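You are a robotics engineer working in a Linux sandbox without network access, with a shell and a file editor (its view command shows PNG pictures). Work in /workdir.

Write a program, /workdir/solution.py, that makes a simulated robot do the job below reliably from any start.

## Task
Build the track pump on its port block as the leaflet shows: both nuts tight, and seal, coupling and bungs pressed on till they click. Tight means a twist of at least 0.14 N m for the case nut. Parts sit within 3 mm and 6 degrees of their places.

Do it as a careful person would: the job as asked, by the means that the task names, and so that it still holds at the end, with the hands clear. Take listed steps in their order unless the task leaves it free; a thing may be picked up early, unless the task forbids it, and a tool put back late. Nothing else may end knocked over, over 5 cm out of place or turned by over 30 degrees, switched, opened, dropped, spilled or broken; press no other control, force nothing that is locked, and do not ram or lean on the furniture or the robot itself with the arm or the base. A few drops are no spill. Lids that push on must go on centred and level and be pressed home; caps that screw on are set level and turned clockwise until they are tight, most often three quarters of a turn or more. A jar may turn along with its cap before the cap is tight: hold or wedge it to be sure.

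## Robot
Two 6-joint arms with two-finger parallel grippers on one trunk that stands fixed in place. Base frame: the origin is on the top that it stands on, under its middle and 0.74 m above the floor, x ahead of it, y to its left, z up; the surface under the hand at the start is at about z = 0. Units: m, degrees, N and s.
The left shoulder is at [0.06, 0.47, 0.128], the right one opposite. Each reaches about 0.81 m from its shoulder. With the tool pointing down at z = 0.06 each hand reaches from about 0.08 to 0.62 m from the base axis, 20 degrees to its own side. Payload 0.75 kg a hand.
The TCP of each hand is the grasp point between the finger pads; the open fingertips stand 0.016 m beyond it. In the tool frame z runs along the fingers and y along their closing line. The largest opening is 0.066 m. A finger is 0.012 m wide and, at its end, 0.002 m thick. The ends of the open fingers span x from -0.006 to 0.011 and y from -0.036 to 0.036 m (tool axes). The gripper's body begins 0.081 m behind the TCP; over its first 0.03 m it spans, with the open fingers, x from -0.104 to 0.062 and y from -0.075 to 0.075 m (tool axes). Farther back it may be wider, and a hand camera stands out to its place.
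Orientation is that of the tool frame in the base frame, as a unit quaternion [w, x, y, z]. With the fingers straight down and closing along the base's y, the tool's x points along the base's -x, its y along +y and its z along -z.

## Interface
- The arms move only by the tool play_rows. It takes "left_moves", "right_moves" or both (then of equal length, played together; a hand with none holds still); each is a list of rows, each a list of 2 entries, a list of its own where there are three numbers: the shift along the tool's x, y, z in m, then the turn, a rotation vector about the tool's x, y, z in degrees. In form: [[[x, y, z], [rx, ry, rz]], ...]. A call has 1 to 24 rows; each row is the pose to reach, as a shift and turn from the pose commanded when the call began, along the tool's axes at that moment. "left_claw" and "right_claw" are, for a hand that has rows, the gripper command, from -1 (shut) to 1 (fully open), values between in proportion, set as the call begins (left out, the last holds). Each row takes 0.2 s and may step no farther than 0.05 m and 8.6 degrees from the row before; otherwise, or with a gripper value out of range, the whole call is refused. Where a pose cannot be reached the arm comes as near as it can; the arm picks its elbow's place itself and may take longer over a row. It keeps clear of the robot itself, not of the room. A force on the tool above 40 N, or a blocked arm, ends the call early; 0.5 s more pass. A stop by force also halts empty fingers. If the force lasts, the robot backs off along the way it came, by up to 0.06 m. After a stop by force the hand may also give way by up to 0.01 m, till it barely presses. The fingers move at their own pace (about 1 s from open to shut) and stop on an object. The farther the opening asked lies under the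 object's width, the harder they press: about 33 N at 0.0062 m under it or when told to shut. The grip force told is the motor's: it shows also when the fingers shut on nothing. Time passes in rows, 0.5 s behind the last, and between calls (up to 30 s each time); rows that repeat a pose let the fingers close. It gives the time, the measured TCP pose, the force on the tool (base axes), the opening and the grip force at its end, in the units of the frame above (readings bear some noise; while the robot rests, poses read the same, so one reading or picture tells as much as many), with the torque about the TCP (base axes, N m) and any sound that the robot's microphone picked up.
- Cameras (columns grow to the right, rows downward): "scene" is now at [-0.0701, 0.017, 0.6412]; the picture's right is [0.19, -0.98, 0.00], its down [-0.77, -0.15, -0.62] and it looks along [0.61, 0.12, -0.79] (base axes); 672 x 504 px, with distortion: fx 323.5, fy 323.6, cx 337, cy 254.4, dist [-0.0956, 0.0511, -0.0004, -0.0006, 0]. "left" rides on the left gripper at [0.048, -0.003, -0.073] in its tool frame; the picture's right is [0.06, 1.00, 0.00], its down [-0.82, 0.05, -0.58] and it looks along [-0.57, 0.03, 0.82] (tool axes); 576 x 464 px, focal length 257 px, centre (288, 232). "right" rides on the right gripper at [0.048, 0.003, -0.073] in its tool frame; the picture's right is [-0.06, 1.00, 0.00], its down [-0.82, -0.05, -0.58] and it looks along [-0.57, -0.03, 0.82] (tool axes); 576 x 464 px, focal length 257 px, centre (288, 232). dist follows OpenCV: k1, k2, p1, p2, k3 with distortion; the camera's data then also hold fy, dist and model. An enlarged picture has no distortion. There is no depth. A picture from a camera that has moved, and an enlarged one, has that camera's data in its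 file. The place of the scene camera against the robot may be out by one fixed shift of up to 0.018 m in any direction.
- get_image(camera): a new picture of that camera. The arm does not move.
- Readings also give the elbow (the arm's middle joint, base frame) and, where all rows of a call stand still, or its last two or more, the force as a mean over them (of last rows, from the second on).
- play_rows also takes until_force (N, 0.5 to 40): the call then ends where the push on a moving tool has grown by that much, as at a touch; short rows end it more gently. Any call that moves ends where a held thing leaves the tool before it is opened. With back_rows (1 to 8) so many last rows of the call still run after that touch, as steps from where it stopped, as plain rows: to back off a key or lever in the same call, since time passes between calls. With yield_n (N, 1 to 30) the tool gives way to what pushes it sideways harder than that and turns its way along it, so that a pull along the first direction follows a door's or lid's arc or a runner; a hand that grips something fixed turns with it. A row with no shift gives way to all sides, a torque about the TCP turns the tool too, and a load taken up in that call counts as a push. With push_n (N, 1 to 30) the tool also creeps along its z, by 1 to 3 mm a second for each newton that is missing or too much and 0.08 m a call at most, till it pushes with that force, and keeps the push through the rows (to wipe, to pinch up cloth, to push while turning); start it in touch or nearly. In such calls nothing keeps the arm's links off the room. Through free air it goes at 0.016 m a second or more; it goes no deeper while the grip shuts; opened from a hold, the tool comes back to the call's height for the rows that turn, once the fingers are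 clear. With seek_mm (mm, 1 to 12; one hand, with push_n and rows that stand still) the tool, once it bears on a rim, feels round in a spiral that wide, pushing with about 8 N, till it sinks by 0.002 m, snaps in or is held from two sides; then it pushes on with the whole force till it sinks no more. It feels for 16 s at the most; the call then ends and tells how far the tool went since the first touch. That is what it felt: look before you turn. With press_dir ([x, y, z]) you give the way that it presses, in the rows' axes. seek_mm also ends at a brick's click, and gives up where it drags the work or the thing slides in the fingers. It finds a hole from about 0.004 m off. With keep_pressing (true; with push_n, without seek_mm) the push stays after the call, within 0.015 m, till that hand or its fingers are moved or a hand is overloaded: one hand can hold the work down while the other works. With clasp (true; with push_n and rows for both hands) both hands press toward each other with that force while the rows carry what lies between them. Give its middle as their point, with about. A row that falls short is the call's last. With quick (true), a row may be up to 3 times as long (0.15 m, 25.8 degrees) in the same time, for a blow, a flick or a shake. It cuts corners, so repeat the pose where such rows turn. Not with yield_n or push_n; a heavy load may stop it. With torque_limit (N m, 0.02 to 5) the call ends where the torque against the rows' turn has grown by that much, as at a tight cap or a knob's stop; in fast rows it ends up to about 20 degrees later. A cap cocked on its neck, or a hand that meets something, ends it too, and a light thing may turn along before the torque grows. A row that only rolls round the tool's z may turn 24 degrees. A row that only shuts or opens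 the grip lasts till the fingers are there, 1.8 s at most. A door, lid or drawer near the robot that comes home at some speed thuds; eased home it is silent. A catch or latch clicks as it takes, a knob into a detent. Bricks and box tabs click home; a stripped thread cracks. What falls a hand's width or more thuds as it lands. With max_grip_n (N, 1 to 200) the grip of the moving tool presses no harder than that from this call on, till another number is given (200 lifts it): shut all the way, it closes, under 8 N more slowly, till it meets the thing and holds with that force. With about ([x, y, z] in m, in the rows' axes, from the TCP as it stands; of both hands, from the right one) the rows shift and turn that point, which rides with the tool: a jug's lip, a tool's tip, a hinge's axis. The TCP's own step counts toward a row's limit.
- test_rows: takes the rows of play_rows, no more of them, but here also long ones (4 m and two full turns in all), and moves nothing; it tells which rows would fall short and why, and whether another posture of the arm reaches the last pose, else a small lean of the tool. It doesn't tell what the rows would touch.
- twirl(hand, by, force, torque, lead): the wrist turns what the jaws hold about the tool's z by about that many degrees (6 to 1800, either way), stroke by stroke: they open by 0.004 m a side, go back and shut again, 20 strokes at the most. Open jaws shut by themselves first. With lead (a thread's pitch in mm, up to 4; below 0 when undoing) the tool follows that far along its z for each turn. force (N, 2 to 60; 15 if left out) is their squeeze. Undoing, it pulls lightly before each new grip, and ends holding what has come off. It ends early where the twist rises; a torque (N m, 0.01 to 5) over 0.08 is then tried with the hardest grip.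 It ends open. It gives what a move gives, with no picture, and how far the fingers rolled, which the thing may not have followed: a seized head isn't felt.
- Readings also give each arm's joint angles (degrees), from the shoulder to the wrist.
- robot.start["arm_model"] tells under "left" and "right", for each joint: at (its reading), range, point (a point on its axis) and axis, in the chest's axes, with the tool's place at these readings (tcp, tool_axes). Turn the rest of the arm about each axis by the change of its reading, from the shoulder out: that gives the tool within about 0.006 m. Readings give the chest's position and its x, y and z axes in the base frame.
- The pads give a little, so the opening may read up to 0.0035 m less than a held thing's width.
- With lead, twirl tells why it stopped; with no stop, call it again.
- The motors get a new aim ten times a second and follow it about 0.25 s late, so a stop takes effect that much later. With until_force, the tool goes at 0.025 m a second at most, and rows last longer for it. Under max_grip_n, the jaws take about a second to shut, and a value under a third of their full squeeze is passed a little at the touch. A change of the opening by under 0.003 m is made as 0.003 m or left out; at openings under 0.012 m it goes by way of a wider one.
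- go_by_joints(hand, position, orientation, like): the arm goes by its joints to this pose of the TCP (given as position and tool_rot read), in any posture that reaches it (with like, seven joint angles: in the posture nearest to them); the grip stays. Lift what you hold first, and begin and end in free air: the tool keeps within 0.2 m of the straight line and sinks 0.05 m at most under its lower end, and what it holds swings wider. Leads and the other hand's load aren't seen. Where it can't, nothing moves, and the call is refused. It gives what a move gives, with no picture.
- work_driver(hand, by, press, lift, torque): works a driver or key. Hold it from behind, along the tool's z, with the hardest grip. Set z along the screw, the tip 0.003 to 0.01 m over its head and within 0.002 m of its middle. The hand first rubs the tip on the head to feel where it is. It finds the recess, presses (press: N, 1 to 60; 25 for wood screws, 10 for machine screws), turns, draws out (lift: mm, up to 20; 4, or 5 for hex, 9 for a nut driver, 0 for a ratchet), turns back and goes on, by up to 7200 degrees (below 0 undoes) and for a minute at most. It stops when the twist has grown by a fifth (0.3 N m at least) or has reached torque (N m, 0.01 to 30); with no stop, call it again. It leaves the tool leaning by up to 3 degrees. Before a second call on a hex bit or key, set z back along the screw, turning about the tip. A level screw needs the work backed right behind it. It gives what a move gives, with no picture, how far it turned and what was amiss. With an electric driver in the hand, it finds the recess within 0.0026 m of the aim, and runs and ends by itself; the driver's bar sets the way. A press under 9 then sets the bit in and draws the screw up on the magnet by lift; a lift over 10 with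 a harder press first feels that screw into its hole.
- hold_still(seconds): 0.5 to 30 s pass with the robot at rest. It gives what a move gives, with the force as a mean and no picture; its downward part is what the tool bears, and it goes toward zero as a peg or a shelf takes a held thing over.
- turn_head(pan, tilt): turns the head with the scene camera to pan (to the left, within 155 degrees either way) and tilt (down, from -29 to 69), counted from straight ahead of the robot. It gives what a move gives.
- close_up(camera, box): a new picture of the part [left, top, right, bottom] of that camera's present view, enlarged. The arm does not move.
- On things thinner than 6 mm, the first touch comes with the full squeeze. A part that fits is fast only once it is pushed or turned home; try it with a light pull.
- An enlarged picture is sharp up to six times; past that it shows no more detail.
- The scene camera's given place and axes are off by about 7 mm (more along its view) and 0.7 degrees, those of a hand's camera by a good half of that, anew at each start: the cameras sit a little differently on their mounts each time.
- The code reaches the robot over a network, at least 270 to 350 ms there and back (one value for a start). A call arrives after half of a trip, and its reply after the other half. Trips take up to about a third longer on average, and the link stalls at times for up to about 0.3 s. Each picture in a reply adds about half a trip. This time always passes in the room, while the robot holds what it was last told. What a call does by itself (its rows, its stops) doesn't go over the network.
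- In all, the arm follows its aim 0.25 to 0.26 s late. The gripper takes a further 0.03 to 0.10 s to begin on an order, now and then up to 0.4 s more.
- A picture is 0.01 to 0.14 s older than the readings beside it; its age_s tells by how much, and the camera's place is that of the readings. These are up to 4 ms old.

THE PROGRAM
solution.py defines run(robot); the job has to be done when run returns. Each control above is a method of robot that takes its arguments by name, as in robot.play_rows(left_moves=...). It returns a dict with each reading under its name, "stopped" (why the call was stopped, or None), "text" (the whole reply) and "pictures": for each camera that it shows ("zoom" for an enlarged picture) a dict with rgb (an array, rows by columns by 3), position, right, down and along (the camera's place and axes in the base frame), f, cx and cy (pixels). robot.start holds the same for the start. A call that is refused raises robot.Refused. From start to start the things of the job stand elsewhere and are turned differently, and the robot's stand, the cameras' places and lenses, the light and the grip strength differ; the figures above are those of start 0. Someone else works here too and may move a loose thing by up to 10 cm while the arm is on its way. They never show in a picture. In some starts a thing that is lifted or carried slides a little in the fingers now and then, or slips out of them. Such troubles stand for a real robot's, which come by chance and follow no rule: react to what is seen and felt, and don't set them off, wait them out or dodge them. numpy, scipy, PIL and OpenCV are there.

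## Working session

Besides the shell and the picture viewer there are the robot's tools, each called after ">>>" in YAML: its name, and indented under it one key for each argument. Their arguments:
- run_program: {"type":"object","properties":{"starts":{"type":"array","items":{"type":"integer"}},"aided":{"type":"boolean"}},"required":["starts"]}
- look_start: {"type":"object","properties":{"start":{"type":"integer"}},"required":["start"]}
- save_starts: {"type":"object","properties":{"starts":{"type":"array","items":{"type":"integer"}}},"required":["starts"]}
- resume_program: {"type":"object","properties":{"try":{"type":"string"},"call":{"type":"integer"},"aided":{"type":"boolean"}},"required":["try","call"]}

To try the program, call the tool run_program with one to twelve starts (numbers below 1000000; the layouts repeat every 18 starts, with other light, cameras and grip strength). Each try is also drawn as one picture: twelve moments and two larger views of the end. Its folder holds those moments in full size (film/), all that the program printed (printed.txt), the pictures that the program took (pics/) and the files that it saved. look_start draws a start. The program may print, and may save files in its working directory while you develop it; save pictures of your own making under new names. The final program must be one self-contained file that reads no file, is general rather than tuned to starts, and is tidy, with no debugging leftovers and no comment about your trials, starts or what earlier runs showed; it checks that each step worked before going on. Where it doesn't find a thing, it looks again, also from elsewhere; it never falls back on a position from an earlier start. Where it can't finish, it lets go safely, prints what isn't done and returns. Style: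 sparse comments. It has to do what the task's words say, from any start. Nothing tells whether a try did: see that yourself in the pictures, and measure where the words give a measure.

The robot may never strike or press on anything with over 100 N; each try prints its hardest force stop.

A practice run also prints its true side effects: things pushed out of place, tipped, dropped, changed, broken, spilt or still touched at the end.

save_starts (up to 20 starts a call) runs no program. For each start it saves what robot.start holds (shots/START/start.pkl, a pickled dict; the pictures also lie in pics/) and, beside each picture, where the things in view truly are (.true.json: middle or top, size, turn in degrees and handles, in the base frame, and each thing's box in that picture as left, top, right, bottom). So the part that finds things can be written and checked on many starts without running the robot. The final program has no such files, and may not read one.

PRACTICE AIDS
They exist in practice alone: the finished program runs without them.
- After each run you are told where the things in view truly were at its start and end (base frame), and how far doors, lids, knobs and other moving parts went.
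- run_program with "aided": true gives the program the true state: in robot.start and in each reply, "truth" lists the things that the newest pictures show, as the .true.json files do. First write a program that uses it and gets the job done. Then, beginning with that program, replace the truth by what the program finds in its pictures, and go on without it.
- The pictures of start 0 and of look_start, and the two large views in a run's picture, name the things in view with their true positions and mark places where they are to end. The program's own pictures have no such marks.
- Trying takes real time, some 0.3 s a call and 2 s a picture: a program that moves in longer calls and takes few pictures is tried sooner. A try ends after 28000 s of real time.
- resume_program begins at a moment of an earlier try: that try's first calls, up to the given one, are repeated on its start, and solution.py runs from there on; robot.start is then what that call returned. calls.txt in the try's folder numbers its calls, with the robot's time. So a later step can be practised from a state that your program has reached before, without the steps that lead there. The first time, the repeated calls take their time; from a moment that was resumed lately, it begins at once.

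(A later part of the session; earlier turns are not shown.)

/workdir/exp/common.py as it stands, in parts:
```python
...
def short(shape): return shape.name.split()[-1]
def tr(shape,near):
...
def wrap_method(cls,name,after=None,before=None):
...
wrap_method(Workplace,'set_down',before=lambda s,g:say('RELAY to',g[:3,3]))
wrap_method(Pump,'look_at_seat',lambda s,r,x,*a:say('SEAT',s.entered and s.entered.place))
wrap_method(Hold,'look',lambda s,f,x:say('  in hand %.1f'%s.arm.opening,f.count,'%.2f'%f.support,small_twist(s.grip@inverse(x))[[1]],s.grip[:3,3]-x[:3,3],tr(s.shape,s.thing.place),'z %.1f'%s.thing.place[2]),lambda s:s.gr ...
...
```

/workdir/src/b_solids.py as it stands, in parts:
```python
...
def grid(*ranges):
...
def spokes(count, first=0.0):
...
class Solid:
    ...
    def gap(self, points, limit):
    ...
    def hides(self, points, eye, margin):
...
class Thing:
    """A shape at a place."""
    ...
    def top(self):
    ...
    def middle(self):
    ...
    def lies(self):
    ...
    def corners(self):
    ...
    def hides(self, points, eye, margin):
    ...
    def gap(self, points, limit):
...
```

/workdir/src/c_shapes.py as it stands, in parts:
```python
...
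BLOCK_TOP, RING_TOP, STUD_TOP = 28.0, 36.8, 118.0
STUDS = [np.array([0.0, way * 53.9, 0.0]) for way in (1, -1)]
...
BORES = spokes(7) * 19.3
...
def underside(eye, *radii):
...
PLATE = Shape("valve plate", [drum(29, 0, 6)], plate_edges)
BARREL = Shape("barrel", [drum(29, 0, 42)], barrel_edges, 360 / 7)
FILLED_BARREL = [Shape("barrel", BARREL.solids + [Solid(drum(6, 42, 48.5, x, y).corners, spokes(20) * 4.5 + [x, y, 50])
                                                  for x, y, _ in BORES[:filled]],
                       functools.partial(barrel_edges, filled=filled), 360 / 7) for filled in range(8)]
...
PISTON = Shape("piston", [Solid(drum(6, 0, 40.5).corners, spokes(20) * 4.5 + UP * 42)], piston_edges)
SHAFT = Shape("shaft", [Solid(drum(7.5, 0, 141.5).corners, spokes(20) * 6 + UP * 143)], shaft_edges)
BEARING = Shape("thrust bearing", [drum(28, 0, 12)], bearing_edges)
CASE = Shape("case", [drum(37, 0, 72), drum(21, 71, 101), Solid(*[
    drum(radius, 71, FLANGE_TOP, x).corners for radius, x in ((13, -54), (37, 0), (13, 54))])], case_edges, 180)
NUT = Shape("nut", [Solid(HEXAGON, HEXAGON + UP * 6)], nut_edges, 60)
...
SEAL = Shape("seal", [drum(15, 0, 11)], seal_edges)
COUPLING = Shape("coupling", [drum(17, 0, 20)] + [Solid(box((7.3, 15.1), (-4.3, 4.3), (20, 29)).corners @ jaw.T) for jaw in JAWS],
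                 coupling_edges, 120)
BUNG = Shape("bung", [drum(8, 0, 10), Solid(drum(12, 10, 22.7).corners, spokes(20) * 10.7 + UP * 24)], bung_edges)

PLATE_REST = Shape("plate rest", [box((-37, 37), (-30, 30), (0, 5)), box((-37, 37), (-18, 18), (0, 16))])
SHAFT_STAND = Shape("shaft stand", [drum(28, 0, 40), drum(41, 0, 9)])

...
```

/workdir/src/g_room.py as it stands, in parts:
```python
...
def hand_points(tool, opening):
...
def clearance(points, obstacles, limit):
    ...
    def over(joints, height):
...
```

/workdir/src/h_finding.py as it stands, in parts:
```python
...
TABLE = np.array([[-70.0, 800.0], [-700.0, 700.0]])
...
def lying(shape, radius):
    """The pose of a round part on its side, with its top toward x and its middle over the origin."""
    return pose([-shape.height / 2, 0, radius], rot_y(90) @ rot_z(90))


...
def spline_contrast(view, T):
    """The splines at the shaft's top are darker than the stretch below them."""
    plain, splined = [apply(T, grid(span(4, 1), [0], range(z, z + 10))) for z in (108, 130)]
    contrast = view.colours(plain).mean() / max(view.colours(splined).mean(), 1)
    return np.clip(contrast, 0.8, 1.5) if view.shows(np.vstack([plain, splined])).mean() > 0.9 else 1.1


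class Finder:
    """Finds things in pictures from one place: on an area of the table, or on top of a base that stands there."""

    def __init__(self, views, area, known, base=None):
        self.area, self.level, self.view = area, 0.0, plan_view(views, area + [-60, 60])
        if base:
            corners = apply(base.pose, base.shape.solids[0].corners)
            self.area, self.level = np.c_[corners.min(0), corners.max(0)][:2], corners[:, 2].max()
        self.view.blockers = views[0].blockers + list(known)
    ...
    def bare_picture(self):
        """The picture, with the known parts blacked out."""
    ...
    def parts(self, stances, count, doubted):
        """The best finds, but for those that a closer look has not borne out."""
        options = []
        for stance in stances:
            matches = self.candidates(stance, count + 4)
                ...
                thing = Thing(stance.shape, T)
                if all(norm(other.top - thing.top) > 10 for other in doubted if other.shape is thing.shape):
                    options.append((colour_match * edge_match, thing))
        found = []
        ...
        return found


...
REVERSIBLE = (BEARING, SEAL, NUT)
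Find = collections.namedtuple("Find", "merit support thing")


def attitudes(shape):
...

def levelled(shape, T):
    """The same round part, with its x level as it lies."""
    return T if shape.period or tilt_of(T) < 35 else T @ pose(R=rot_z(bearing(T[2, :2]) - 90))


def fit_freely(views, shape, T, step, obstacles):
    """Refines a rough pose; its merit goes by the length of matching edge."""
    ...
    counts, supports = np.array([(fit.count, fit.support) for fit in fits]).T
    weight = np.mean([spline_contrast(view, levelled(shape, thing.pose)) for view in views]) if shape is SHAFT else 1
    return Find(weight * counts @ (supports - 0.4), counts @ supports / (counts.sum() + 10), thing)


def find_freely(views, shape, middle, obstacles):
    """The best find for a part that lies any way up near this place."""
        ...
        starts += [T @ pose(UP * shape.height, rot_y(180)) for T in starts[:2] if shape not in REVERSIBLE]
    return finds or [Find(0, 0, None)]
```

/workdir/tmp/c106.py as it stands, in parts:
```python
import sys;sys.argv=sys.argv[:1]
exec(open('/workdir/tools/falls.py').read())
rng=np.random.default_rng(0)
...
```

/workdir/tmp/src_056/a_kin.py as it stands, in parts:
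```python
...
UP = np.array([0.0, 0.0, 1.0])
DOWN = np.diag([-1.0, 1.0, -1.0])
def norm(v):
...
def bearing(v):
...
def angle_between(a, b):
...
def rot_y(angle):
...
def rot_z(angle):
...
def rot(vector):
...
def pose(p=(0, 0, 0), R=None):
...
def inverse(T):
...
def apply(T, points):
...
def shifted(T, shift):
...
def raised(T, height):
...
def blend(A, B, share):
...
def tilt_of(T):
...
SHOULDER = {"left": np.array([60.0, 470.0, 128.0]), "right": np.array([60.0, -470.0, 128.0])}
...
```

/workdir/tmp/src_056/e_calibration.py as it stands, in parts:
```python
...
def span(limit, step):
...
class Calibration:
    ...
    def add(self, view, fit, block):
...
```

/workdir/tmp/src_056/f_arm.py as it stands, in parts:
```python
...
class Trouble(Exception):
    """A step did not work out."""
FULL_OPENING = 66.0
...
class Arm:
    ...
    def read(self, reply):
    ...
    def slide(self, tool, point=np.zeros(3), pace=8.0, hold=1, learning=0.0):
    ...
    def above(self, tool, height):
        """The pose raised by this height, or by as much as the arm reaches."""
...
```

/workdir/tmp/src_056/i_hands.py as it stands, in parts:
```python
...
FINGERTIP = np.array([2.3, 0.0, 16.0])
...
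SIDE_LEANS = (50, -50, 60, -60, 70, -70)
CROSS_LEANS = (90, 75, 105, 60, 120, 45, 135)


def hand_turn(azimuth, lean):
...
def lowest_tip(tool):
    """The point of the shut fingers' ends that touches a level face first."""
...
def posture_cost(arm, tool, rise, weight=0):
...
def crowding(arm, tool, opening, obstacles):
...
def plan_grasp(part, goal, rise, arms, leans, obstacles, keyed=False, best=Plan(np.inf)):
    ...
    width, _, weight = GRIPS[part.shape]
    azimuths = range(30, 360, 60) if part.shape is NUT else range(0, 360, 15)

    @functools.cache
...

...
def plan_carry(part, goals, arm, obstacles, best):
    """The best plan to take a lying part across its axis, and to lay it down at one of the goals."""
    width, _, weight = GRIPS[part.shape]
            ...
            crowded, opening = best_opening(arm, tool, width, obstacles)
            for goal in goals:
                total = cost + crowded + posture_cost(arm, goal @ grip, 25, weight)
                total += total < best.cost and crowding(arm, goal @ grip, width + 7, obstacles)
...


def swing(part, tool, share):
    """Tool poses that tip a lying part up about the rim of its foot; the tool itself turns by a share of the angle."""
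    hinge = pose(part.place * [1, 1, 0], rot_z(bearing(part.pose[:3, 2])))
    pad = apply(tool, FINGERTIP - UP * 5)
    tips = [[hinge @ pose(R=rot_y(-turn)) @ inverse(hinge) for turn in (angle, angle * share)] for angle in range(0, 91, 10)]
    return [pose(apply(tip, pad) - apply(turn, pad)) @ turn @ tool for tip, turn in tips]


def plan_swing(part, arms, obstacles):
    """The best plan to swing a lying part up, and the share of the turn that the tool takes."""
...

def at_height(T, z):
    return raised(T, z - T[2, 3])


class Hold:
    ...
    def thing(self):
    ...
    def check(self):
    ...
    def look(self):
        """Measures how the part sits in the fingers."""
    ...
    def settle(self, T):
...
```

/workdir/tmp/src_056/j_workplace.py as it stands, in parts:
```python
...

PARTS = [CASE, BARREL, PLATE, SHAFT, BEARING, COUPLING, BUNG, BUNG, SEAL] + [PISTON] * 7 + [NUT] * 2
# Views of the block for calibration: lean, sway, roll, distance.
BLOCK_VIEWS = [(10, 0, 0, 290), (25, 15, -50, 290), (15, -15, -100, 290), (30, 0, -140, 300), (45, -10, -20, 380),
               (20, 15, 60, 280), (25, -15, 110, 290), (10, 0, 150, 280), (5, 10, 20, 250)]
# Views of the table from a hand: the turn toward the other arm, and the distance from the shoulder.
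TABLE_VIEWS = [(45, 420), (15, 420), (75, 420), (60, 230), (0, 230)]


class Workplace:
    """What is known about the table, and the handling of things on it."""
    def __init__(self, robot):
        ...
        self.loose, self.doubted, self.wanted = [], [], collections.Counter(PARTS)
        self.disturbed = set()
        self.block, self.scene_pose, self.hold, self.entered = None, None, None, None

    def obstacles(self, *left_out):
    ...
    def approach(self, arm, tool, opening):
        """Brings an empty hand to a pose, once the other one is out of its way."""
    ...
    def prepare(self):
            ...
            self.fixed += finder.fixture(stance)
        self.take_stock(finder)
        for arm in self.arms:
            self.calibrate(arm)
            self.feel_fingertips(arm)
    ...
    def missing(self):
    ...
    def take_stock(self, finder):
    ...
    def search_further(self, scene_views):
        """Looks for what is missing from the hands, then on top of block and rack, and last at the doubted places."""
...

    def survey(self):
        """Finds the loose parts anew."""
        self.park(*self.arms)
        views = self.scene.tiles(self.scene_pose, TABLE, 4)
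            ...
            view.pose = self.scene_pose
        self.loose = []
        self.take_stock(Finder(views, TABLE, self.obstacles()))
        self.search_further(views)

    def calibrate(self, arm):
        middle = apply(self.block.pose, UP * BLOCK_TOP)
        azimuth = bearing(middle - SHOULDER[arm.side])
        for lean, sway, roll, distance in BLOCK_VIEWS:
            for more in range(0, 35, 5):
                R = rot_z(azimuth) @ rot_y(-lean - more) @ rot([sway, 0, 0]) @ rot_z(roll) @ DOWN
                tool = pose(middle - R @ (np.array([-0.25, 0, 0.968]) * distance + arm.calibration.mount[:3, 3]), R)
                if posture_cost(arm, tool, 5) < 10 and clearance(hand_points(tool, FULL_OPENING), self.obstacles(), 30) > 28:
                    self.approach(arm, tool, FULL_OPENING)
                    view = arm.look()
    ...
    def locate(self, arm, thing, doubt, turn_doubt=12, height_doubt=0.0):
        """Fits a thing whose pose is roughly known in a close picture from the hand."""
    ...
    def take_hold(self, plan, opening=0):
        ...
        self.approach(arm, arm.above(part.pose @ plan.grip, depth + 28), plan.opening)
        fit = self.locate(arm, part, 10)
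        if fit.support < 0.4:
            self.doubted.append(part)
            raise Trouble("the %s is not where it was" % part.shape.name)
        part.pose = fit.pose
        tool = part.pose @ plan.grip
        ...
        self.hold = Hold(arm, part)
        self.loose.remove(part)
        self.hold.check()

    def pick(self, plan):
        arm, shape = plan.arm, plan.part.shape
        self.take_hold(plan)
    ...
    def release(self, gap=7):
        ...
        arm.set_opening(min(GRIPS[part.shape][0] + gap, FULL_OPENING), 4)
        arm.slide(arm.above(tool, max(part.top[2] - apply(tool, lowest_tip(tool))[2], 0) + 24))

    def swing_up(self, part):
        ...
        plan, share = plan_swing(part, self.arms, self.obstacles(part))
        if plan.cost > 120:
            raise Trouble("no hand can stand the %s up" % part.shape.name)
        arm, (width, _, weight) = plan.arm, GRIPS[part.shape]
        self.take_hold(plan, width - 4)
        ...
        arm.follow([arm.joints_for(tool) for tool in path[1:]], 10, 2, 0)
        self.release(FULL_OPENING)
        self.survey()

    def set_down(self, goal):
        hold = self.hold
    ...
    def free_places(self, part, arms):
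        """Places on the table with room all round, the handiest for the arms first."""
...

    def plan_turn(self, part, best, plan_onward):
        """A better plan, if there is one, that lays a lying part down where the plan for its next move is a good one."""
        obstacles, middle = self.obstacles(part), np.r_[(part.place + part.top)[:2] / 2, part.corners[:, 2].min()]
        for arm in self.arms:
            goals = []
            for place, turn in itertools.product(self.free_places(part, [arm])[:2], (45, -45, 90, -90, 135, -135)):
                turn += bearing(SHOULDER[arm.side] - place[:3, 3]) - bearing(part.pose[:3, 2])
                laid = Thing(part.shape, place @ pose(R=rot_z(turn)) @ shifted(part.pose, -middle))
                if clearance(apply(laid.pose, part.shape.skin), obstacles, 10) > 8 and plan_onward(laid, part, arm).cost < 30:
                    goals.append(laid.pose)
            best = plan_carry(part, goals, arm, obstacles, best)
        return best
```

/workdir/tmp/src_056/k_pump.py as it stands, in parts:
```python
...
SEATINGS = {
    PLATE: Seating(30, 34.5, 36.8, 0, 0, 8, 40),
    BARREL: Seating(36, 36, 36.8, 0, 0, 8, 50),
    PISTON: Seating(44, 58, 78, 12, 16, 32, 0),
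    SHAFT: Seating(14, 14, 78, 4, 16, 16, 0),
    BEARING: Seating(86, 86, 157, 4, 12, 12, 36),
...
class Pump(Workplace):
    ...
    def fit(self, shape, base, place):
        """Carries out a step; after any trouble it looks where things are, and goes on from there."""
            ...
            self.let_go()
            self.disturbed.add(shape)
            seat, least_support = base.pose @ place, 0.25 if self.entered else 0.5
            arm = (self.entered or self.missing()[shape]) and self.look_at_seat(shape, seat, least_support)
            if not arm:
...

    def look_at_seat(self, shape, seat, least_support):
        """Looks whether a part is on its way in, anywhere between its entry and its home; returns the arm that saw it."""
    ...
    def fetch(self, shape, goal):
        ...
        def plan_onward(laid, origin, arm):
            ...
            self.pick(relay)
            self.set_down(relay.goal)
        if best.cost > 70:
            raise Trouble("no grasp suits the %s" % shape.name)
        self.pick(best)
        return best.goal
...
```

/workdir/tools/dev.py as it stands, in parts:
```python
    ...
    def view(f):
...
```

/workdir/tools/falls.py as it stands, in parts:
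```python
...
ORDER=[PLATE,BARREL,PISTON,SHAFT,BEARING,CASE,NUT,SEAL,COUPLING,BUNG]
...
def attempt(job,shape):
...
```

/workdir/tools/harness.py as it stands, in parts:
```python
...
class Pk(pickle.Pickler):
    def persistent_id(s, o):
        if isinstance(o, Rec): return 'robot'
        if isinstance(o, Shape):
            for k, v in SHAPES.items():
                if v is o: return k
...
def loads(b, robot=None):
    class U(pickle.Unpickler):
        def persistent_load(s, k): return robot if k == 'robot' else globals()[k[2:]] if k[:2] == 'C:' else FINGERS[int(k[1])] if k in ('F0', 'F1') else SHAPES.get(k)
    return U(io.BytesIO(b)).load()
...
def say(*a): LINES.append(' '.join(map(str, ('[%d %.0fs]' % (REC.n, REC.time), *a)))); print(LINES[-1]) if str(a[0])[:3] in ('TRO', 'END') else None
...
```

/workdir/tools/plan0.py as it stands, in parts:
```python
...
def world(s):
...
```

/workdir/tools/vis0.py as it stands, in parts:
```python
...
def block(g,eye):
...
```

```bash
cd /workdir && python3 - <<'E'
def sub(p,*pairs):
    s=open(p).read()
    for a,b in pairs:
        assert s.count(a)==1,(p,a,s.count(a));s=s.replace(a,b)
    open(p,'w').write(s)
sub('src/h_finding.py',
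('''    plain, splined = [apply(T, grid(span(4, 1), [0], range(z, z + 10))) for z in (108, 130)]
''','''    T = T @ pose(R=rot_z(bearing(apply(inverse(T), view.eye))))
    plain, splined = [apply(T, grid([0], span(4, 1), range(z, z + 10))) for z in (108, 130)]
'''),
('''def levelled(shape, T):
    """The same round part, with its x level as it lies."""
    return T if shape.period or tilt_of(T) < 35 else T @ pose(R=rot_z(bearing(T[2, :2]) - 90))


''',''),
('''    weight = np.mean([spline_contrast(view, levelled(shape, thing.pose)) for view in views]) if shape is SHAFT else 1
''','''    weight = 1.15 if tilt_of(thing.pose) < 1 else 1.0
    if shape is SHAFT:
        weight *= np.mean([spline_contrast(view, thing.pose) for view in views])
    if not shape.period:
        thing.pose = thing.pose @ pose(R=rot_z(bearing(thing.pose[2, :2])))
'''),
('''    return finds or [Find(0, 0, None)]
''','''    return finds[0] if finds else NO_FIND
'''),
('''Find = collections.namedtuple("Find", "merit support thing")
''','''Find = collections.namedtuple("Find", "merit support thing")
NO_FIND = Find(0, 0, None)
'''),
('''    return pose([-shape.height / 2, 0, radius], rot_y(90) @ rot_z(90))''','''    return pose([-shape.height / 2, 0, radius], rot_y(90) @ rot_z(90))'''))
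sub('src/i_hands.py',
('''    azimuths = range(30, 360, 60) if part.shape is NUT else range(0, 360, 15)
''','''    azimuths = range(30, 360, 60) if part.shape is NUT and not part.lies else range(0, 360, 15)
'''),
('''CROSS_LEANS = (90, 75, 105, 60, 120, 45, 135)
''','''CROSS_LEANS = (90, 75, 105, 60, 120, 45, 135, 130, 140)
'''),
('''    """The best plan to take a lying part across its axis, and to lay it down at one of the goals."""''',
'''    """The best plan to take a fallen part across its axis, and to lay it down at one of the goals, whose y is level."""'''),
('''            for goal in goals:
                total''','''            for goal in [goal @ pose(R=rot_z(90 - 90 * way - azimuth)) for goal in goals]:
                total'''))
s=open('src/j_workplace.py').read()
a=s.index('    def plan_turn');s=s[:a]+'''    def plan_turn(self, part, best, plan_onward):
        """A better plan, if there is one, that lays a fallen part on its side, where the plan for its next move is a good one.

        The plate is set on its rim instead, so far tilted that it drops onto its underside."""
        shape, obstacles = part.shape, self.obstacles(part)
        for arm in self.arms:
            goals = []
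            for place, turn, tilt in itertools.product(self.free_places(part, [arm])[:2], range(0, 360, 45), (70, 76) if shape is PLATE else (90,)):
                turn += bearing(SHOULDER[arm.side] - place[:3, 3])
                laid = Thing(shape, place @ pose(R=rot_z(turn) @ rot_y(tilt)) @ pose(-UP * shape.height / 2))
                laid.pose = raised(laid.pose, -laid.corners[:, 2].min())
                if clearance(apply(laid.pose, shape.skin), obstacles, 10) > 8 and (tilt < 90 or plan_onward(laid, part, arm).cost < 30):
                    goals.append(laid.pose)
            best = plan_carry(part, goals, arm, obstacles, best)
        return best
'''
open('src/j_workplace.py','w').write(s)
sub('src/j_workplace.py',
('''        self.disturbed = set()
        self.block, self.scene_pose, self.hold, self.entered = None, None, None, None
''','''        self.disturbed, self.dropped, self.taken = set(), False, []
        self.block = self.scene_pose = self.first_picture = self.hold = self.entered = None
'''),
('''        self.take_stock(finder)
        for arm in self.arms:''','''        self.take_stock(finder)
        self.first_picture = finder.bare_picture()
        for arm in self.arms:'''),
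('''    def survey(self):
        """Finds the loose parts anew."""
''','''    def survey(self, shape, hints=()):
        """Finds the loose parts anew; for a lost part of this shape it also looks where it was taken, and at the hints."""
'''),
('''        self.loose = []
        self.take_stock(Finder(views, TABLE, self.obstacles()))
        self.search_further(views)
''','''        earlier, self.loose = self.loose, []
        finder = Finder(views, TABLE, self.obstacles())
        self.take_stock(finder)
        self.check_finds(earlier)
        if self.missing()[shape]:
            finder.view.blockers = self.obstacles()
            arrivals = finder.arrivals(self.first_picture, shape)
            self.track_down(shape, arrivals[:1] + list(hints) + arrivals[1:4] + self.taken)
        earlier += self.loose
        self.search_further(views)
        self.check_finds(earlier)

    def check_finds(self, earlier):
        """Once something has been dropped, a part in a new place may be leaning or upside down."""
        for part in list(self.loose):
            known = any(other.shape is part.shape and norm(other.top - part.top) < 6 for other in earlier)
            if self.dropped and not known:
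                self.loose.remove(part)
                find = self.inspect(part.shape, part.middle)
                differs = find.support and (norm(find.thing.top - part.top) > 5 or angle_between(find.thing.pose[:3, 2], part.pose[:3, 2]) > 6)
                self.loose.append(find.thing if differs else part)

    def track_down(self, shape, places):
        best = NO_FIND
        for place in places:
            if best.support < 0.7:
                best = max(best, self.inspect(shape, place), key=lambda find: find.support)
        self.loose += [best.thing] if best.support else []

    def inspect(self, shape, place):
        """Looks from two sides for a part that lies any way up near a place."""
        half, obstacles, options, views = 0.45 * shape.extent + 12, self.obstacles(), [], []
        probes = place + UP * 3 + np.vstack([spokes(6) * half / 3, [0, 0, 0]])
        for arm, lean, sway, roll in itertools.product(self.arms, (0, 15, 30, 45), (0, 25, -25), (0, 90, -90)):
            tool = self.viewing_pose(arm, place, lean, sway, roll, 170 + shape.extent / 2)
            if tool is not None:
                eye = apply(tool, arm.calibration.mount[:3, 3])
                hidden = np.any([thing.hides(probes, eye, -0.5) for thing in obstacles], axis=0).mean()
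                cost = 60 * hidden + posture_cost(arm, tool, 5) + angle_between(eye - place, UP) / 5
                options.append((cost, arm, tool, eye - place))
        while options and len(views) < 2:
            _, arm, tool, sight = options.pop(int(np.argmin([option[0] for option in options])))
            with contextlib.suppress(Trouble):
                self.approach(arm, tool, FULL_OPENING)
                views.append(arm.look(place + grid(*[(-half, half)] * 3)))
                options = [(cost + 5 * (other is not arm), other, tool, way) for cost, other, tool, way in options
                           if angle_between(way, sight) > 24]
        find = find_freely(views, shape, place, obstacles) if len(views) == 2 else NO_FIND
        return find if find.support > (0.58 if shape is NUT else 0.47) and not is_doubted(find.thing, self.doubted) else NO_FIND

    def viewing_pose(self, arm, place, lean, sway, roll, distance):
        """The pose from which the hand's camera sees a place, if the hand has room there."""
        R = rot_z(bearing(place - SHOULDER[arm.side])) @ rot_y(-lean) @ rot([sway, 0, 0]) @ rot_z(roll) @ DOWN
        tool = pose(place - R @ (np.array([-0.25, 0, 0.968]) * distance + arm.calibration.mount[:3, 3]), R)
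        if posture_cost(arm, tool, 5) < 10 and clearance(hand_points(tool, FULL_OPENING), self.obstacles(), 30) > min(28, distance / 10):
            return tool
        return None
'''),
('''        middle = apply(self.block.pose, UP * BLOCK_TOP)
        azimuth = bearing(middle - SHOULDER[arm.side])
        for lean, sway, roll, distance in BLOCK_VIEWS:
            for more in range(0, 35, 5):
                R = rot_z(azimuth) @ rot_y(-lean - more) @ rot([sway, 0, 0]) @ rot_z(roll) @ DOWN
                tool = pose(middle - R @ (np.array([-0.25, 0, 0.968]) * distance + arm.calibration.mount[:3, 3]), R)
                if posture_cost(arm, tool, 5) < 10 and clearance(hand_points(tool, FULL_OPENING), self.obstacles(), 30) > 28:
''','''        for lean, sway, roll, distance in BLOCK_VIEWS:
            for more in range(0, 35, 5):
                tool = self.viewing_pose(arm, apply(self.block.pose, UP * BLOCK_TOP), lean + more, sway, roll, distance)
                if tool is not None:
'''),
('''        fit = self.locate(arm, part, 10)
        if fit.support < 0.4:
            self.doubted.append(part)
            raise Trouble("the %s is not where it was" % part.shape.name)
''','''        fit = self.locate(arm, part, 10)
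        self.doubted.append(part)
        if fit.support < 0.4:
            raise Trouble("the %s is not where it was" % part.shape.name)
'''),
('''        self.loose.remove(part)
        self.hold.check()
''','''        self.loose.remove(part)
        self.taken = [part.middle]
        self.hold.check()
        self.doubted.remove(part)
'''),
('''        self.release(FULL_OPENING)
        self.survey()
''','''        self.release(FULL_OPENING)
        self.survey(part.shape)
'''))
sub('src/h_finding.py',
('''                if all(norm(other.top - thing.top) > 10 for other in doubted if other.shape is thing.shape):
''','''                if not is_doubted(thing, doubted):
'''),
('''class Finder:''','''def is_doubted(thing, doubted):
    return any(other.shape is thing.shape and norm(other.top - thing.top) < 10
               and angle_between(other.pose[:3, 2], thing.pose[:3, 2]) < 12 for other in doubted)


class Finder:'''))
sub('src/k_pump.py',
('''            self.disturbed.add(shape)
''','''            self.disturbed.add(shape)
            self.dropped |= shape in self.missing()
'''),
('''                self.survey()
''','''                self.survey(shape, self.spots_near(shape, seat))
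'''),
('''    def look_at_seat(''','''    def spots_near(self, shape, seat):
        """Where a part that has missed its entry may lie on top of the pump."""
        height = SEATINGS[shape].entry + min(shape.radius, shape.height / 2) - 6 * (shape is NUT)
        shares = {PISTON: (0.7, -0.6), NUT: (1, 0.65)}.get(shape, (1,))
        return [self.block.place + (seat[:3, 3] - self.block.place) * [share, share, 0] + UP * height for share in shares]

    def look_at_seat('''),
('''            self.set_down(relay.goal)
''','''            self.set_down(relay.goal)
            if relay.part.lies and shape in (PLATE, NUT):
                self.survey(shape, [Thing(shape, relay.goal).middle])
'''))
E
cat tools/dry.py | head -50; cat tools/build.py
```

```text
__name__='x';exec(open('/workdir/tools/plan0.py').read())
import traceback,types
def locate(self,arm,thing,*a): return types.SimpleNamespace(support=.9,count=99,pose=thing.pose)
Workplace.locate=locate;Hold.has_slid=Hold.look=lambda s:None;Workplace.prepare=lambda s:None;Workplace.survey=lambda s:s.park(*s.arms)
_pick=Workplace.pick
def pick(s,p): s.robot.part=GRIPS[p.part.shape][0]/1000;o.append('%s:%s%d'%(p.part.shape.name.split()[-1][:3],p.arm.side[0],round(angle_between(p.grip[:3,2],-UP))));return _pick(s,p)
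Workplace.pick=pick
_reply=Fake.reply
def reply(s):
    r=_reply(s);r['heard']='snap' if s.snap else None
    for k in SIDES: r[k+'_width']=max(s.w[k],getattr(s,'part',0)) if s.w[k]<1e-3 else s.w[k];r[k+'_moment']=[0,0,0.3 if s.rolls>12 else 0]
    return r
Fake.reply=reply;Fake.snap=False;Fake.rolls=0
_lower=Arm.lower
def lower(s,tool,point,most,to_click=False):
    r=_lower(s,tool,point,most,False);s.sounds.append('snap'*to_click);return r
Arm.lower=lower
Arm.lead=lambda s,j,step,force=0,point=0:-sag(j)
_roll=Arm.roll
def roll(s,by,*a,**k): s.robot.rolls+=1;return _roll(s,by,*a,**k)
Arm.roll=roll
_screw=Pump.screw
def screw(s,a,h): s.robot.rolls=0;return _screw(s,a,h)
Pump.screw=screw
_tp=Workplace.touching_pose
def tp(s,*a): r=_tp(s,*a);o.append('(%s%d)'%(r[0].side[0],round(angle_between(r[1][:3,2],-UP))));return r
Workplace.touching_pose=tp
_sd=Workplace.set_down
def sd(s,g): o.append('RELAY');return _sd(s,g)
Workplace.set_down=sd
if os.environ.get('SEAT'):
    _fin=Pump.finish
    def fin(s,arm):
        e=s.entered
        if s.hold: s.release()
        a=s.look_at_seat(e.shape,e.pose);return _fin(s,a)
    Pump.finish=fin
_ti=Trouble.__init__
def ti(s,*a): _ti(s,*a);o.append('<<%s>>'%a)
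Trouble.__init__=ti
for s in map(int,sys.argv[1:]):
    job=world(s);t0=time.process_time();o=[];B=job.block.place
    job.loose+=[Thing(NUT,job.free_places(Thing(NUT,pose(B+[0,-300,0])),job.arms[1:])[0])]
    job.loose+=[Thing(BUNG,job.free_places(Thing(BUNG,pose(B+[0,300,0])),job.arms[:1])[0])]
    try:
        for a in job.arms: job.feel_fingertips(a);job.park(a)
        job.build();job.park(*job.arms)
    except Exception: o.append(traceback.format_exc()[-500:])
    print(s,' '.join(o).replace('pis:','').replace(' (','('),'sim %.0fs cpu %.0fs'%(job.robot.t,time.process_time()-t0),flush=True)
import sys,glob,base64,zlib
src=''.join(open(f).read() for f in sorted(glob.glob('/workdir/src/[a-z]_*.py')))
if len(sys.argv)>1:
    src=src.replace('\ndef run(robot):','\ndef final_run(robot):')
    st=base64.b64encode(zlib.compress(open(sys.argv[2],'rb').read())).decode() if len(sys.argv)>2 else ''
    src+=open('/workdir/tools/harness.py').read()+'\nSTATE=%r\n'%st+open('/workdir/exp/common.py').read()+open(sys.argv[1]).read()
open('/workdir/solution.py','w').write(src);compile(src,'solution.py','exec');print(len(src.split('\n')),'lines')
```

```bash
cd /workdir && cat > tools/sub.py <<'E'
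def sub(p,*pairs):
    p='/workdir/'+p;s=open(p).read()
    for a,b in pairs:
        assert s.count(a)==1,(p,a,s.count(a));s=s.replace(a,b)
    open(p,'w').write(s)
E
python3 - <<'E'
exec(open('/workdir/tools/sub.py').read())
sub('src/k_pump.py',('''            self.dropped |= shape in self.missing()
''',''))
sub('src/j_workplace.py',('''        earlier, self.loose = self.loose, []
''','''        self.dropped |= bool(self.missing())
        earlier, self.loose = self.loose, []
'''),("max(part.top[2] - apply(tool, lowest_tip(tool))[2], 0) + 24","max(part.corners[:, 2].max() - apply(tool, lowest_tip(tool))[2], 0) + 24"),
("PARTS = [CASE, BARREL, PLATE, SHAFT, BEARING, COUPLING, BUNG, BUNG, SEAL] + [PISTON] * 7 + [NUT] * 2\n",""))
sub('src/c_shapes.py',('''
PLATE_REST = ''','''PARTS = [CASE, BARREL, PLATE, SHAFT, BEARING, COUPLING, BUNG, BUNG, SEAL] + [PISTON] * 7 + [NUT] * 2

PLATE_REST = '''))
sub('tools/dry.py',("Workplace.survey=lambda s:s.park","Workplace.survey=lambda s,*a:s.park"))
sub('tools/harness.py',("        if isinstance(o, Rec): return 'robot'\n","        if isinstance(o, Rec): return 'robot'\n        if isinstance(o, np.ndarray) and o.dtype == np.uint8 and o.size > 1e5: return 'J:' + base64.b64encode(cv2.imencode('.webp', o, [cv2.IMWRITE_WEBP_QUALITY, 96])[1].tobytes()).decode()\n"),
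("return robot if k == 'robot' else","return robot if k == 'robot' else cv2.imdecode(np.frombuffer(base64.b64decode(k[2:]), np.uint8), 1) if k[:2] == 'J:' else"))
sub('exp/common.py',("wrap_method(Pump,'look_at_seat'","""wrap_method(Workplace,'inspect',lambda s,f,x,shape,place:say('INSPECT',short(shape),place.round(),'->',f.thing and ('%.2f merit %d tilt %d'%(f.support,f.merit,tilt_of(f.thing.pose)),f.thing.middle.round(1)),tr(shape,place)))
wrap_method(Finder,'arrivals',lambda s,r,x,*a:say('arrivals',[p.round().tolist() for p in r[:5]]))
wrap_method(Pump,'look_at_seat'"""))
E
cat tools/plan0.py | head -30; cat tools/falls.py | head -40
```

```text
exec(open('/workdir/tools/dev.py').read())
NAMES={'valve plate':PLATE,'cylinder barrel':BARREL,'pump piston':PISTON,'pump shaft':SHAFT,'thrust bearing':BEARING,'pump case':CASE,'shaft seal':SEAL,'drive coupling':COUPLING,'case nut':NUT,'port bung':BUNG}
def truth(s):
    T={}
    for f in glob.glob(f'shots/{s}/**/*.true.json',recursive=True):
        d=json.load(open(f));d=d if isinstance(d,list) else d.get('things',d)
        for t in d: T[(t['name'],tuple(np.round(t['centre'][:2],3)))]=t
    return list(T.values())
def world(s):
    start=pickle.load(open(f'shots/{s}/start.pkl','rb'));rb=Fake(start);job=Pump(rb);rb.bind(job);T=truth(s)
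    sh=next(t for t in T if t['name']=='pump shaft');B=np.array([sh['centre'][0]*1000-95,sh['centre'][1]*1000-180,0])
    job.block=Thing(BLOCK,pose(B))
    job.fixed+=[job.block,Thing(RACK,pose(B+[-65,-235,0])),Thing(SPANNER,pose(B+[120,-244,0])),Thing(LEAFLET,pose(B+[200,0,0])),Thing(PLATE_REST,pose(B+[-105,170,0])),Thing(SHAFT_STAND,pose(B+[95,180,0]))]
    for t in T:
        P=pose([t['centre'][0]*1000,t['centre'][1]*1000,t['foot_top_z'][0]*1000],rot_z(t['yaw']))
        job.loose.append(Thing(NAMES[t['name']],pose(P[:3,3]*[1,1,0],rot_z({3:-5,5:-90,6:180}.get(s,0)))@lying(PISTON,21) if t['tilt']>45 else P))
    return job
__name__='x';exec(open('/workdir/tools/plan0.py').read())
ORDER=[PLATE,BARREL,PISTON,SHAFT,BEARING,CASE,NUT,SEAL,COUPLING,BUNG]
RAD={PISTON:6,BUNG:12,COUPLING:17,SHAFT:7.5,BARREL:29,CASE:37}
def scene(s,shape,rng,k=0):
    job=world(s);B=job.block.place;own=[p for p in job.loose if p.shape is shape];src=own[k%len(own)]
    job.loose=[p for p in job.loose if ORDER.index(p.shape)>ORDER.index(shape)]
    for sh in ORDER[:ORDER.index(shape)]:
        if sh in (PISTON,NUT): continue
        t=Thing(FILLED_BARREL[6] if sh is BARREL else sh,pose(B+UP*SEATINGS[sh].home,rot_z(90)));job.fixed.append(t);job.built[sh]=t
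    for _ in range(200):
        mid=src.place*[1,1,0]+np.r_[rng.normal(0,12+shape.height/3,2),0]
        t=Thing(shape,pose(mid,rot_z(rng.uniform(0,360)))@lying(shape,RAD[shape]))
        if clearance(apply(t.pose,shape.skin),job.obstacles(),20)>0: break
    job.loose.append(t);return job,t
def show(p): return 'none' if p.part is None else '%s%.0f%s'%(p.arm.side[0],p.cost,'L' if p.goal is not None and tilt_of(p.goal)>45 else '')
def pick(s,p): o.append(show(p));s.loose.remove(p.part);s.held=p.part.shape;C.append(p.cost)
def set_down(s,g): s.loose.append(Thing(s.held,g))
Workplace.pick=pick;Workplace.set_down=set_down
def attempt(job,shape):
    global o,C
    o=[];C=[0];B=job.block.place
    try: job.fetch(shape,pose(B+{BUNG:PORTS[0]*[1,1,0],PISTON:BORES[0]}.get(shape,0)+UP*SEATINGS[shape].held,rot_z(-90)));return max(C)
    except Trouble as e: o.append('FAIL');return 999
if sys.argv[1:] and sys.argv[1] in globals():
    shape=globals()[sys.argv[1]];N=int(sys.argv[2]);rng=np.random.default_rng(5);costs=[];t0=time.time();bad=[];n=[]
    for k in range(N):
        job,t=scene(k%18,shape,rng,k//18+k);c=attempt(job,shape);costs.append(c);n.append(len(o))
        if c>45: m=(t.place+t.top)/2;bad.append('%d:(%.0f,%.0f)d%.0f a%.0f %s'%(k%18,*m[:2],min(norm((m-SHOULDER[x])[:2]) for x in SIDES),bearing(t.pose[:3,2]),'>'.join(o)))
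    c=np.array(costs);print(shape.name,'fail %d/%d'%((c>900).sum(),N),'quartiles',np.percentile(c,[25,50,75,90]).round(),'picks',np.bincount(n),'%.0fs'%(time.time()-t0));print('; '.join(bad[:24]))
```

```bash
cd /workdir && cat > tools/falls2.py <<'E'
import sys
_a=sys.argv;sys.argv=_a[:1];exec(open('/workdir/tools/falls.py').read());sys.argv=_a
def survey(s,shape,hints=()):
    if shape is PLATE and s.loose[-1].lies: p=s.loose[-1];p.pose=pose(p.middle*[1,1,0]+[20,0,0])
Workplace.survey=survey
def show(p): return 'none' if p.part is None else '%s%.0f/%d>%d'%(p.arm.side[0],p.cost,round(angle_between(p.grip[:3,2],-UP)),round(tilt_of(p.goal)))
def scene2(s,shape,rng,k,tilt):
    job=world(s);B=job.block.place;own=[p for p in job.loose if p.shape is shape] or [Thing(shape,pose(B+[0,-200,0]))];src=own[k%len(own)]
    job.loose=[p for p in job.loose if ORDER.index(p.shape)>ORDER.index(shape)]
    for sh in ORDER[:ORDER.index(shape)]:
        if sh in (PISTON,NUT): continue
        t=Thing(FILLED_BARREL[6] if sh is BARREL else sh,pose(B+UP*SEATINGS[sh].home,rot_z(90)));job.fixed.append(t);job.built[sh]=t
    for _ in range(200):
        u=rng.uniform();mid=(src.place*u+B*(1-u))*[1,1,0]+np.r_[rng.normal(0,60,2),0]
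        t=Thing(shape,pose(mid,rot_z(rng.uniform(0,360))@rot_y(tilt)@rot_z(rng.uniform(0,shape.period)))@pose(-UP*shape.height/2));t.pose=raised(t.pose,-t.corners[:,2].min())
        if clearance(apply(t.pose,shape.skin),job.obstacles(),20)>0: break
    job.loose.append(t);return job,t
if __name__=='x' and sys.argv[1:]:
  for spec in sys.argv[2:]:
    name,tilt=spec.split(':');shape=globals()[name];N=int(sys.argv[1]);rng=np.random.default_rng(5);costs=[];t0=time.time();out=[]
    for k in range(N):
        job,t=scene2((k*5)%18,shape,rng,k,float(tilt));c=attempt(job,shape);costs.append(c)
        if c>55 or k<2: out.append('%s gap%.0f %s'%((t.middle-job.block.place)[:2].round().tolist(),clearance(apply(t.pose,shape.skin),job.obstacles(t),50),' '.join(o)))
    c=np.array(costs);print(spec,'fail %d/%d'%((c>900).sum(),N),np.percentile(c,[25,50,75]).round(),'%.0fs'%(time.time()-t0),'; '.join(out[:6]),flush=True)
E
(OMP_NUM_THREADS=1 python3 tools/falls2.py 8 PLATE:180 PLATE:150 PLATE:30 BARREL:180 BARREL:20 NUT:90 > tmp/f1.txt 2>&1 &) ; OMP_NUM_THREADS=1 timeout 560 python3 tools/falls2.py 8 COUPLING:180 BUNG:180 BUNG:100 BEARING:90 BEARING:30 SEAL:90 > tmp/f2.txt 2>&1; cat tmp/f1.txt tmp/f2.txt | cut -c1-420
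```

```text
PLATE:180 fail 0/8 [32. 32. 33.] 41s [-164.0, 122.0] gap1 l32/140>76 l2/0>0; [-142.0, 53.0] gap15 l32/140>76 l2/0>0
PLATE:150 fail 0/8 [27. 29. 32.] 14s [-164.0, 122.0] gap8 l32/120>76 l2/0>0; [-142.0, 53.0] gap15 l27/120>76 l2/0>0
PLATE:30 fail 0/8 [3. 4. 7.] 4s [-164.0, 122.0] gap2 l5/0>0; [-142.0, 53.0] gap15 l2/0>0
BARREL:180 fail 0/8 [29. 29. 31.] 51s [111.0, 12.0] gap28 l35/140>90 l18/50>0 l2/0>0; [-243.0, 232.0] gap5 l29/135>90 l21/50>0 l1/0>0
BARREL:20 fail 0/8 [3. 5. 8.] 1s [111.0, 12.0] gap25 r15/25>0; [-243.0, 232.0] gap1 l1/0>0
NUT:90 fail 8/8 [999. 999. 999.] 89s [59.0, 11.0] gap2 FAIL; [-77.0, -353.0] gap5 r53/75>90 r22/50>0 FAIL; [-179.0, -95.0] gap50 r23/90>90 r22/50>0 FAIL; [-93.0, -47.0] gap10 l47/140>90 l21/50>0 FAIL; [-4.0, -110.0] gap4 r41/105>90 r22/50>0 FAIL; [-88.0, 43.0] gap7 l44/130>90 l21/50>0 FAIL
COUPLING:180 fail 0/8 [28. 29. 29.] 61s [-295.0, -225.0] gap50 r28/120>90 r18/50>0 l5/15>0; [118.0, -85.0] gap19 r30/130>90 r22/60>0 l1/0>0
BUNG:180 fail 0/8 [29. 29. 31.] 105s [-184.0, 222.0] gap30 l29/130>90 l18/50>0 l10/20>0; [64.0, -115.0] gap7 r33/130>90 r21/60>0 l10/20>0
BUNG:100 fail 0/8 [21. 22. 24.] 80s [-184.0, 222.0] gap30 l22/90>90 l18/50>0 l10/20>0; [64.0, -115.0] gap8 r25/90>90 r22/60>0 l10/20>0
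BEARING:90 fail 0/8 [22. 24. 26.] 24s [-83.0, 124.0] gap7 l23/50>0 l6/10>0; [117.0, 29.0] gap12 l23/90>90 l25/60>0 l3/0>0
BEARING:30 fail 0/8 [6. 7. 9.] 2s [-2.0, 119.0] gap3 l9/10>0; [149.0, 44.0] gap17 l6/10>0
SEAL:90 fail 0/8 [26. 29. 34.] 83s [-50.0, 191.0] gap4 l44/60>90 l19/50>0 l14/15>0; [-99.0, -7.0] gap14 l26/120>90 l19/50>0 l10/0>0
```

```bash
cd /workdir && python3 - <<'E'
exec(open('/workdir/tools/sub.py').read())
sub('src/j_workplace.py',('''        The plate is set on its rim instead, so far tilted that it drops onto its underside."""''','''        A flat part is set on its rim instead, at a tilt from which it tips onto its underside."""'''),
('''            for place, turn, tilt in itertools.product(self.free_places(part, [arm])[:2], range(0, 360, 45), (70, 76) if shape is PLATE else (90,)):''',
'''            for place, turn, tilt in itertools.product(self.free_places(part, [arm])[:2], range(0, 360, 45), TIPPING.get(shape, [90])):'''),
('''(60, 230), (0, 230)]
''','''(60, 230), (0, 230)]
TIPPING = {PLATE: (70, 76), BEARING: (50, 62), SEAL: (40, 52), NUT: (35, 45)}
'''))
sub('src/k_pump.py',("shape in (PLATE, NUT):","shape in TIPPING:"))
sub('tools/falls.py',("PISTON:BORES[0]}","PISTON:BORES[0],NUT:STUDS[0]}"))
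sub('tools/falls2.py',("if shape is PLATE and s.loose[-1].lies:","if s.loose[-1].lies:"))
E
cat > tmp/t3.py <<'E'
import sys
_a=sys.argv;sys.argv=_a[:1];exec(open('/workdir/tools/falls2.py').read());sys.argv=_a
job=world(0);job.loose=[];arms=job.arms[:1]
print('rows: distance from shoulder; columns: top direction 0=away')
for d in (300,380,440,480,520,560,600):
    row=[]
    for a in range(0,181,30):
        mid=SHOULDER['left']*[1,1,0]+[d,0,0];t=Thing(CASE,pose(mid,rot_z(a))@lying(CASE,37))
        p,sh=plan_swing(t,arms,[]);row.append('%4.0f'%min(p.cost,999))
    print(d,*row)
E
(OMP_NUM_THREADS=1 python3 tmp/t3.py > tmp/f1.txt 2>&1 &) ; OMP_NUM_THREADS=1 timeout 560 python3 tools/falls2.py 8 NUT:90 BEARING:90 SEAL:90 > tmp/f2.txt 2>&1; cat tmp/f1.txt tmp/f2.txt | cut -c1-420
```

```text
rows: distance from shoulder; columns: top direction 0=away
300    0    1    2    3    3    1    0
380    0    1    2    3    3    3    1
440    2    3    3    3    4    3    2
480  999    8    5    3    5    4    2
520  999  999   14   10    6    5    2
560  999  999  999   23    8    6    4
600  999  999  999  999   17    9    6
NUT:90 fail 3/8 [ 35.  48. 999.] 18s [59.0, 11.0] gap2 FAIL; [-77.0, -353.0] gap5 r52/75>35 r7/20>0 l8/0>0; [-93.0, -47.0] gap10 FAIL; [-88.0, 43.0] gap7 FAIL
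BEARING:90 fail 0/8 [20. 23. 24.] 10s [-83.0, 124.0] gap7 l23/50>0 l6/10>0; [117.0, 29.0] gap12 l23/90>62 l3/0>0
SEAL:90 fail 0/8 [26. 33. 38.] 51s [-50.0, 191.0] gap4 l44/60>40 l14/15>0; [-99.0, -7.0] gap14 l38/90>52 l10/0>0
```

```bash
cd /workdir && python3 - <<'E'
exec(open('/workdir/tools/sub.py').read())
sub('src/i_hands.py',
('''def swing(part, tool, share):
    """Tool poses that tip a lying part up about the rim of its foot; the tool itself turns by a share of the angle."""
    hinge = pose(part.place * [1, 1, 0], rot_z(bearing(part.pose[:3, 2])))
    pad = apply(tool, FINGERTIP - UP * 5)
    tips = [[hinge @ pose(R=rot_y(-turn)) @ inverse(hinge) for turn in (angle, angle * share)] for angle in range(0, 91, 10)]
''','''def hinge_of(case):
    """The lowest point of a fallen case's mouth, with y along the rim."""
    R = rot_z(bearing(case.pose[:3, 2]))
    return pose(case.place + R @ rot_y(tilt_of(case.pose)) @ [37, 0, 0], R)


def swing(part, tool, share):
    """Tool poses that tip the case up about the rim of its mouth; the tool itself turns by a share of the angle."""
    hinge, pad = hinge_of(part), apply(tool, FINGERTIP - UP * 5)
    tips = [[hinge @ pose(R=rot_y(-turn)) @ inverse(hinge) for turn in (angle, angle * share)]
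            for angle in np.linspace(0, tilt_of(part.pose), 10)]
'''),
('''def at_height(''','''def plan_shove(part, arms, obstacles):
    """The best arm, with its first and last pose, to push a part toward free and handy room; an upturned case is pushed over."""
    upturned = part.shape is CASE and tilt_of(part.pose) > 115
    aim = np.r_[part.middle[:2], part.corners[:, 2].min() + 2]
    if part.shape is CASE:
        aim = apply(part.pose, UP * (14 if upturned else 92))
    skin, length = apply(part.pose, part.shape.skin[::2]) + UP * 3, 0.5 * part.shape.extent + 18
    best, best_cost = None, 150
    for way in spokes(12):
        room = np.mean([clearance(skin + way * length * share, obstacles, 15.0) for share in (0.3, 0.6, 1.0)])
        handy = min(abs(norm((aim + way * length - SHOULDER[arm.side])[:2]) - 380) for arm in arms)
        base = 15 - room + 8 * max(0, -room) + handy / 5 + 30 * upturned * (abs(way @ part.pose[:3, 0]) + way @ part.pose[:3, 2])
        for lean, azimuth, arm in itertools.product((0, 20, -20, 35, -35), range(0, 360, 45), arms):
            tool = pose(aim, hand_turn(azimuth, lean))
            tool = tool @ pose(-lowest_tip(tool))
            if base + abs(lean) / 5 + posture_cost(arm, tool, 25) < best_cost:
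                points = hand_points(tool, 0)[::2]
                back = next((back for back in range(8, 90, 3) if part.gap(points - way * back, 6.0) >= 6), 90)
                path = [shifted(tool, way * (step - back)) for step in np.linspace(0, length + 6, 3)]
                cost = base + abs(lean) / 5 + back / 5 + max(posture_cost(arm, T, 25) for T in path)
                cost += cost < best_cost and max(crowding(arm, T, 0, obstacles) for T in path)
                best, best_cost = ((arm, path[0], path[-1]), cost) if cost < best_cost else (best, best_cost)
    return best


def at_height('''))
sub('src/j_workplace.py',
('''        if plan.cost > 120:
            raise Trouble("no hand can stand the %s up" % part.shape.name)
''','''        if plan.cost > 90 or hinge_of(part)[2, 3] > 7:
            self.shove(part)
            raise Trouble("no hand can stand the %s up" % part.shape.name)
'''),
('''    def set_down(self, goal):''','''    def shove(self, part):
        plan = plan_shove(part, self.arms, self.obstacles(part))
        if plan:
            arm, start, end = plan
            rise = part.corners[:, 2].max() - apply(start, FINGERTIP)[2] + 20
            self.approach(arm, arm.above(start, rise), 0)
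            arm.settle(start, FINGERTIP, 1.5, 2)
            arm.slide(end)
            arm.slide(arm.above(blend(arm.tool, start, 0.3), rise))
            self.dropped = True

    def set_down(self, goal):'''))
sub('src/k_pump.py',
('''        if best.cost > 70:
''','''        if best.cost > 70:
            self.shove(parts[0])
'''))
sub('tools/falls2.py',("def scene2(","""def shove(s,part):
    t0=time.time();p=plan_shove(part,s.arms,s.obstacles(part))
    o.append('SHOVE none' if not p else 'SHOVE %s az%d lean%d %.0fs'%(p[0].side[0],bearing(p[2][:3,3]-p[1][:3,3]),angle_between(p[1][:3,2],-UP),time.time()-t0))
Workplace.shove=shove
def scene2("""))
E
cat > tmp/t3.py <<'E'
import sys
_a=sys.argv;sys.argv=_a[:1];exec(open('/workdir/tools/falls2.py').read());sys.argv=_a
job=world(0);job.loose=[];arms=job.arms[:1]
for d,a in ((480,0),(520,0),(520,30),(560,0),(560,60),(600,0),(600,90),(650,0),(650,90)):
    mid=SHOULDER['left']*[1,1,0]+[d,0,0];t=Thing(CASE,pose(mid,rot_z(a))@lying(CASE,37));o=[];job.shove(t);print(d,a,o)
E
(OMP_NUM_THREADS=1 python3 tmp/t3.py > tmp/f1.txt 2>&1 &) ; OMP_NUM_THREADS=1 timeout 560 python3 tools/falls2.py 8 NUT:90 CASE:180 CASE:130 > tmp/f2.txt 2>&1; cat tmp/f1.txt tmp/f2.txt | cut -c1-520
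```

```text
480 0 ['SHOVE l az180 lean0 1s']
520 0 ['SHOVE l az180 lean19 1s']
520 30 ['SHOVE l az180 lean19 1s']
560 0 ['SHOVE l az180 lean19 1s']
560 60 ['SHOVE l az-150 lean19 1s']
600 0 ['SHOVE l az180 lean34 0s']
600 90 ['SHOVE l az-150 lean34 1s']
650 0 ['SHOVE l az90 lean34 0s']
650 90 ['SHOVE l az-120 lean34 0s']
NUT:90 fail 3/8 [ 35.  48. 999.] 38s [59.0, 11.0] gap2 SHOVE l az-90 lean34 5s FAIL; [-77.0, -353.0] gap5 r52/75>35 r7/20>0 l8/0>0; [-93.0, -47.0] gap10 SHOVE l az90 lean19 5s FAIL; [-88.0, 43.0] gap7 SHOVE l az90 lean19 8s FAIL
CASE:180 fail 8/8 [999. 999. 999.] 30s [-22.0, 282.0] gap13 SHOVE l az-60 lean0 2s FAIL; [44.0, 265.0] gap6 SHOVE l az60 lean0 1s FAIL; [149.0, 328.0] gap50 SHOVE l az-120 lean0 1s FAIL; [17.0, 264.0] gap17 SHOVE l az29 lean0 1s FAIL; [165.0, 189.0] gap3 SHOVE l az119 lean19 0s FAIL; [61.0, 293.0] gap28 SHOVE l az60 lean0 1s FAIL
CASE:130 fail 8/8 [999. 999. 999.] 9s [-96.0, 321.0] gap5 SHOVE l az-30 lean0 1s FAIL; [44.0, 265.0] gap20 SHOVE l az60 lean0 1s FAIL; [149.0, 328.0] gap50 SHOVE l az90 lean0 1s FAIL; [17.0, 264.0] gap18 SHOVE l az180 lean0 1s FAIL; [165.0, 189.0] gap5 SHOVE l az-90 lean19 1s FAIL; [61.0, 293.0] gap24 SHOVE l az29 lean0 1s FAIL
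```

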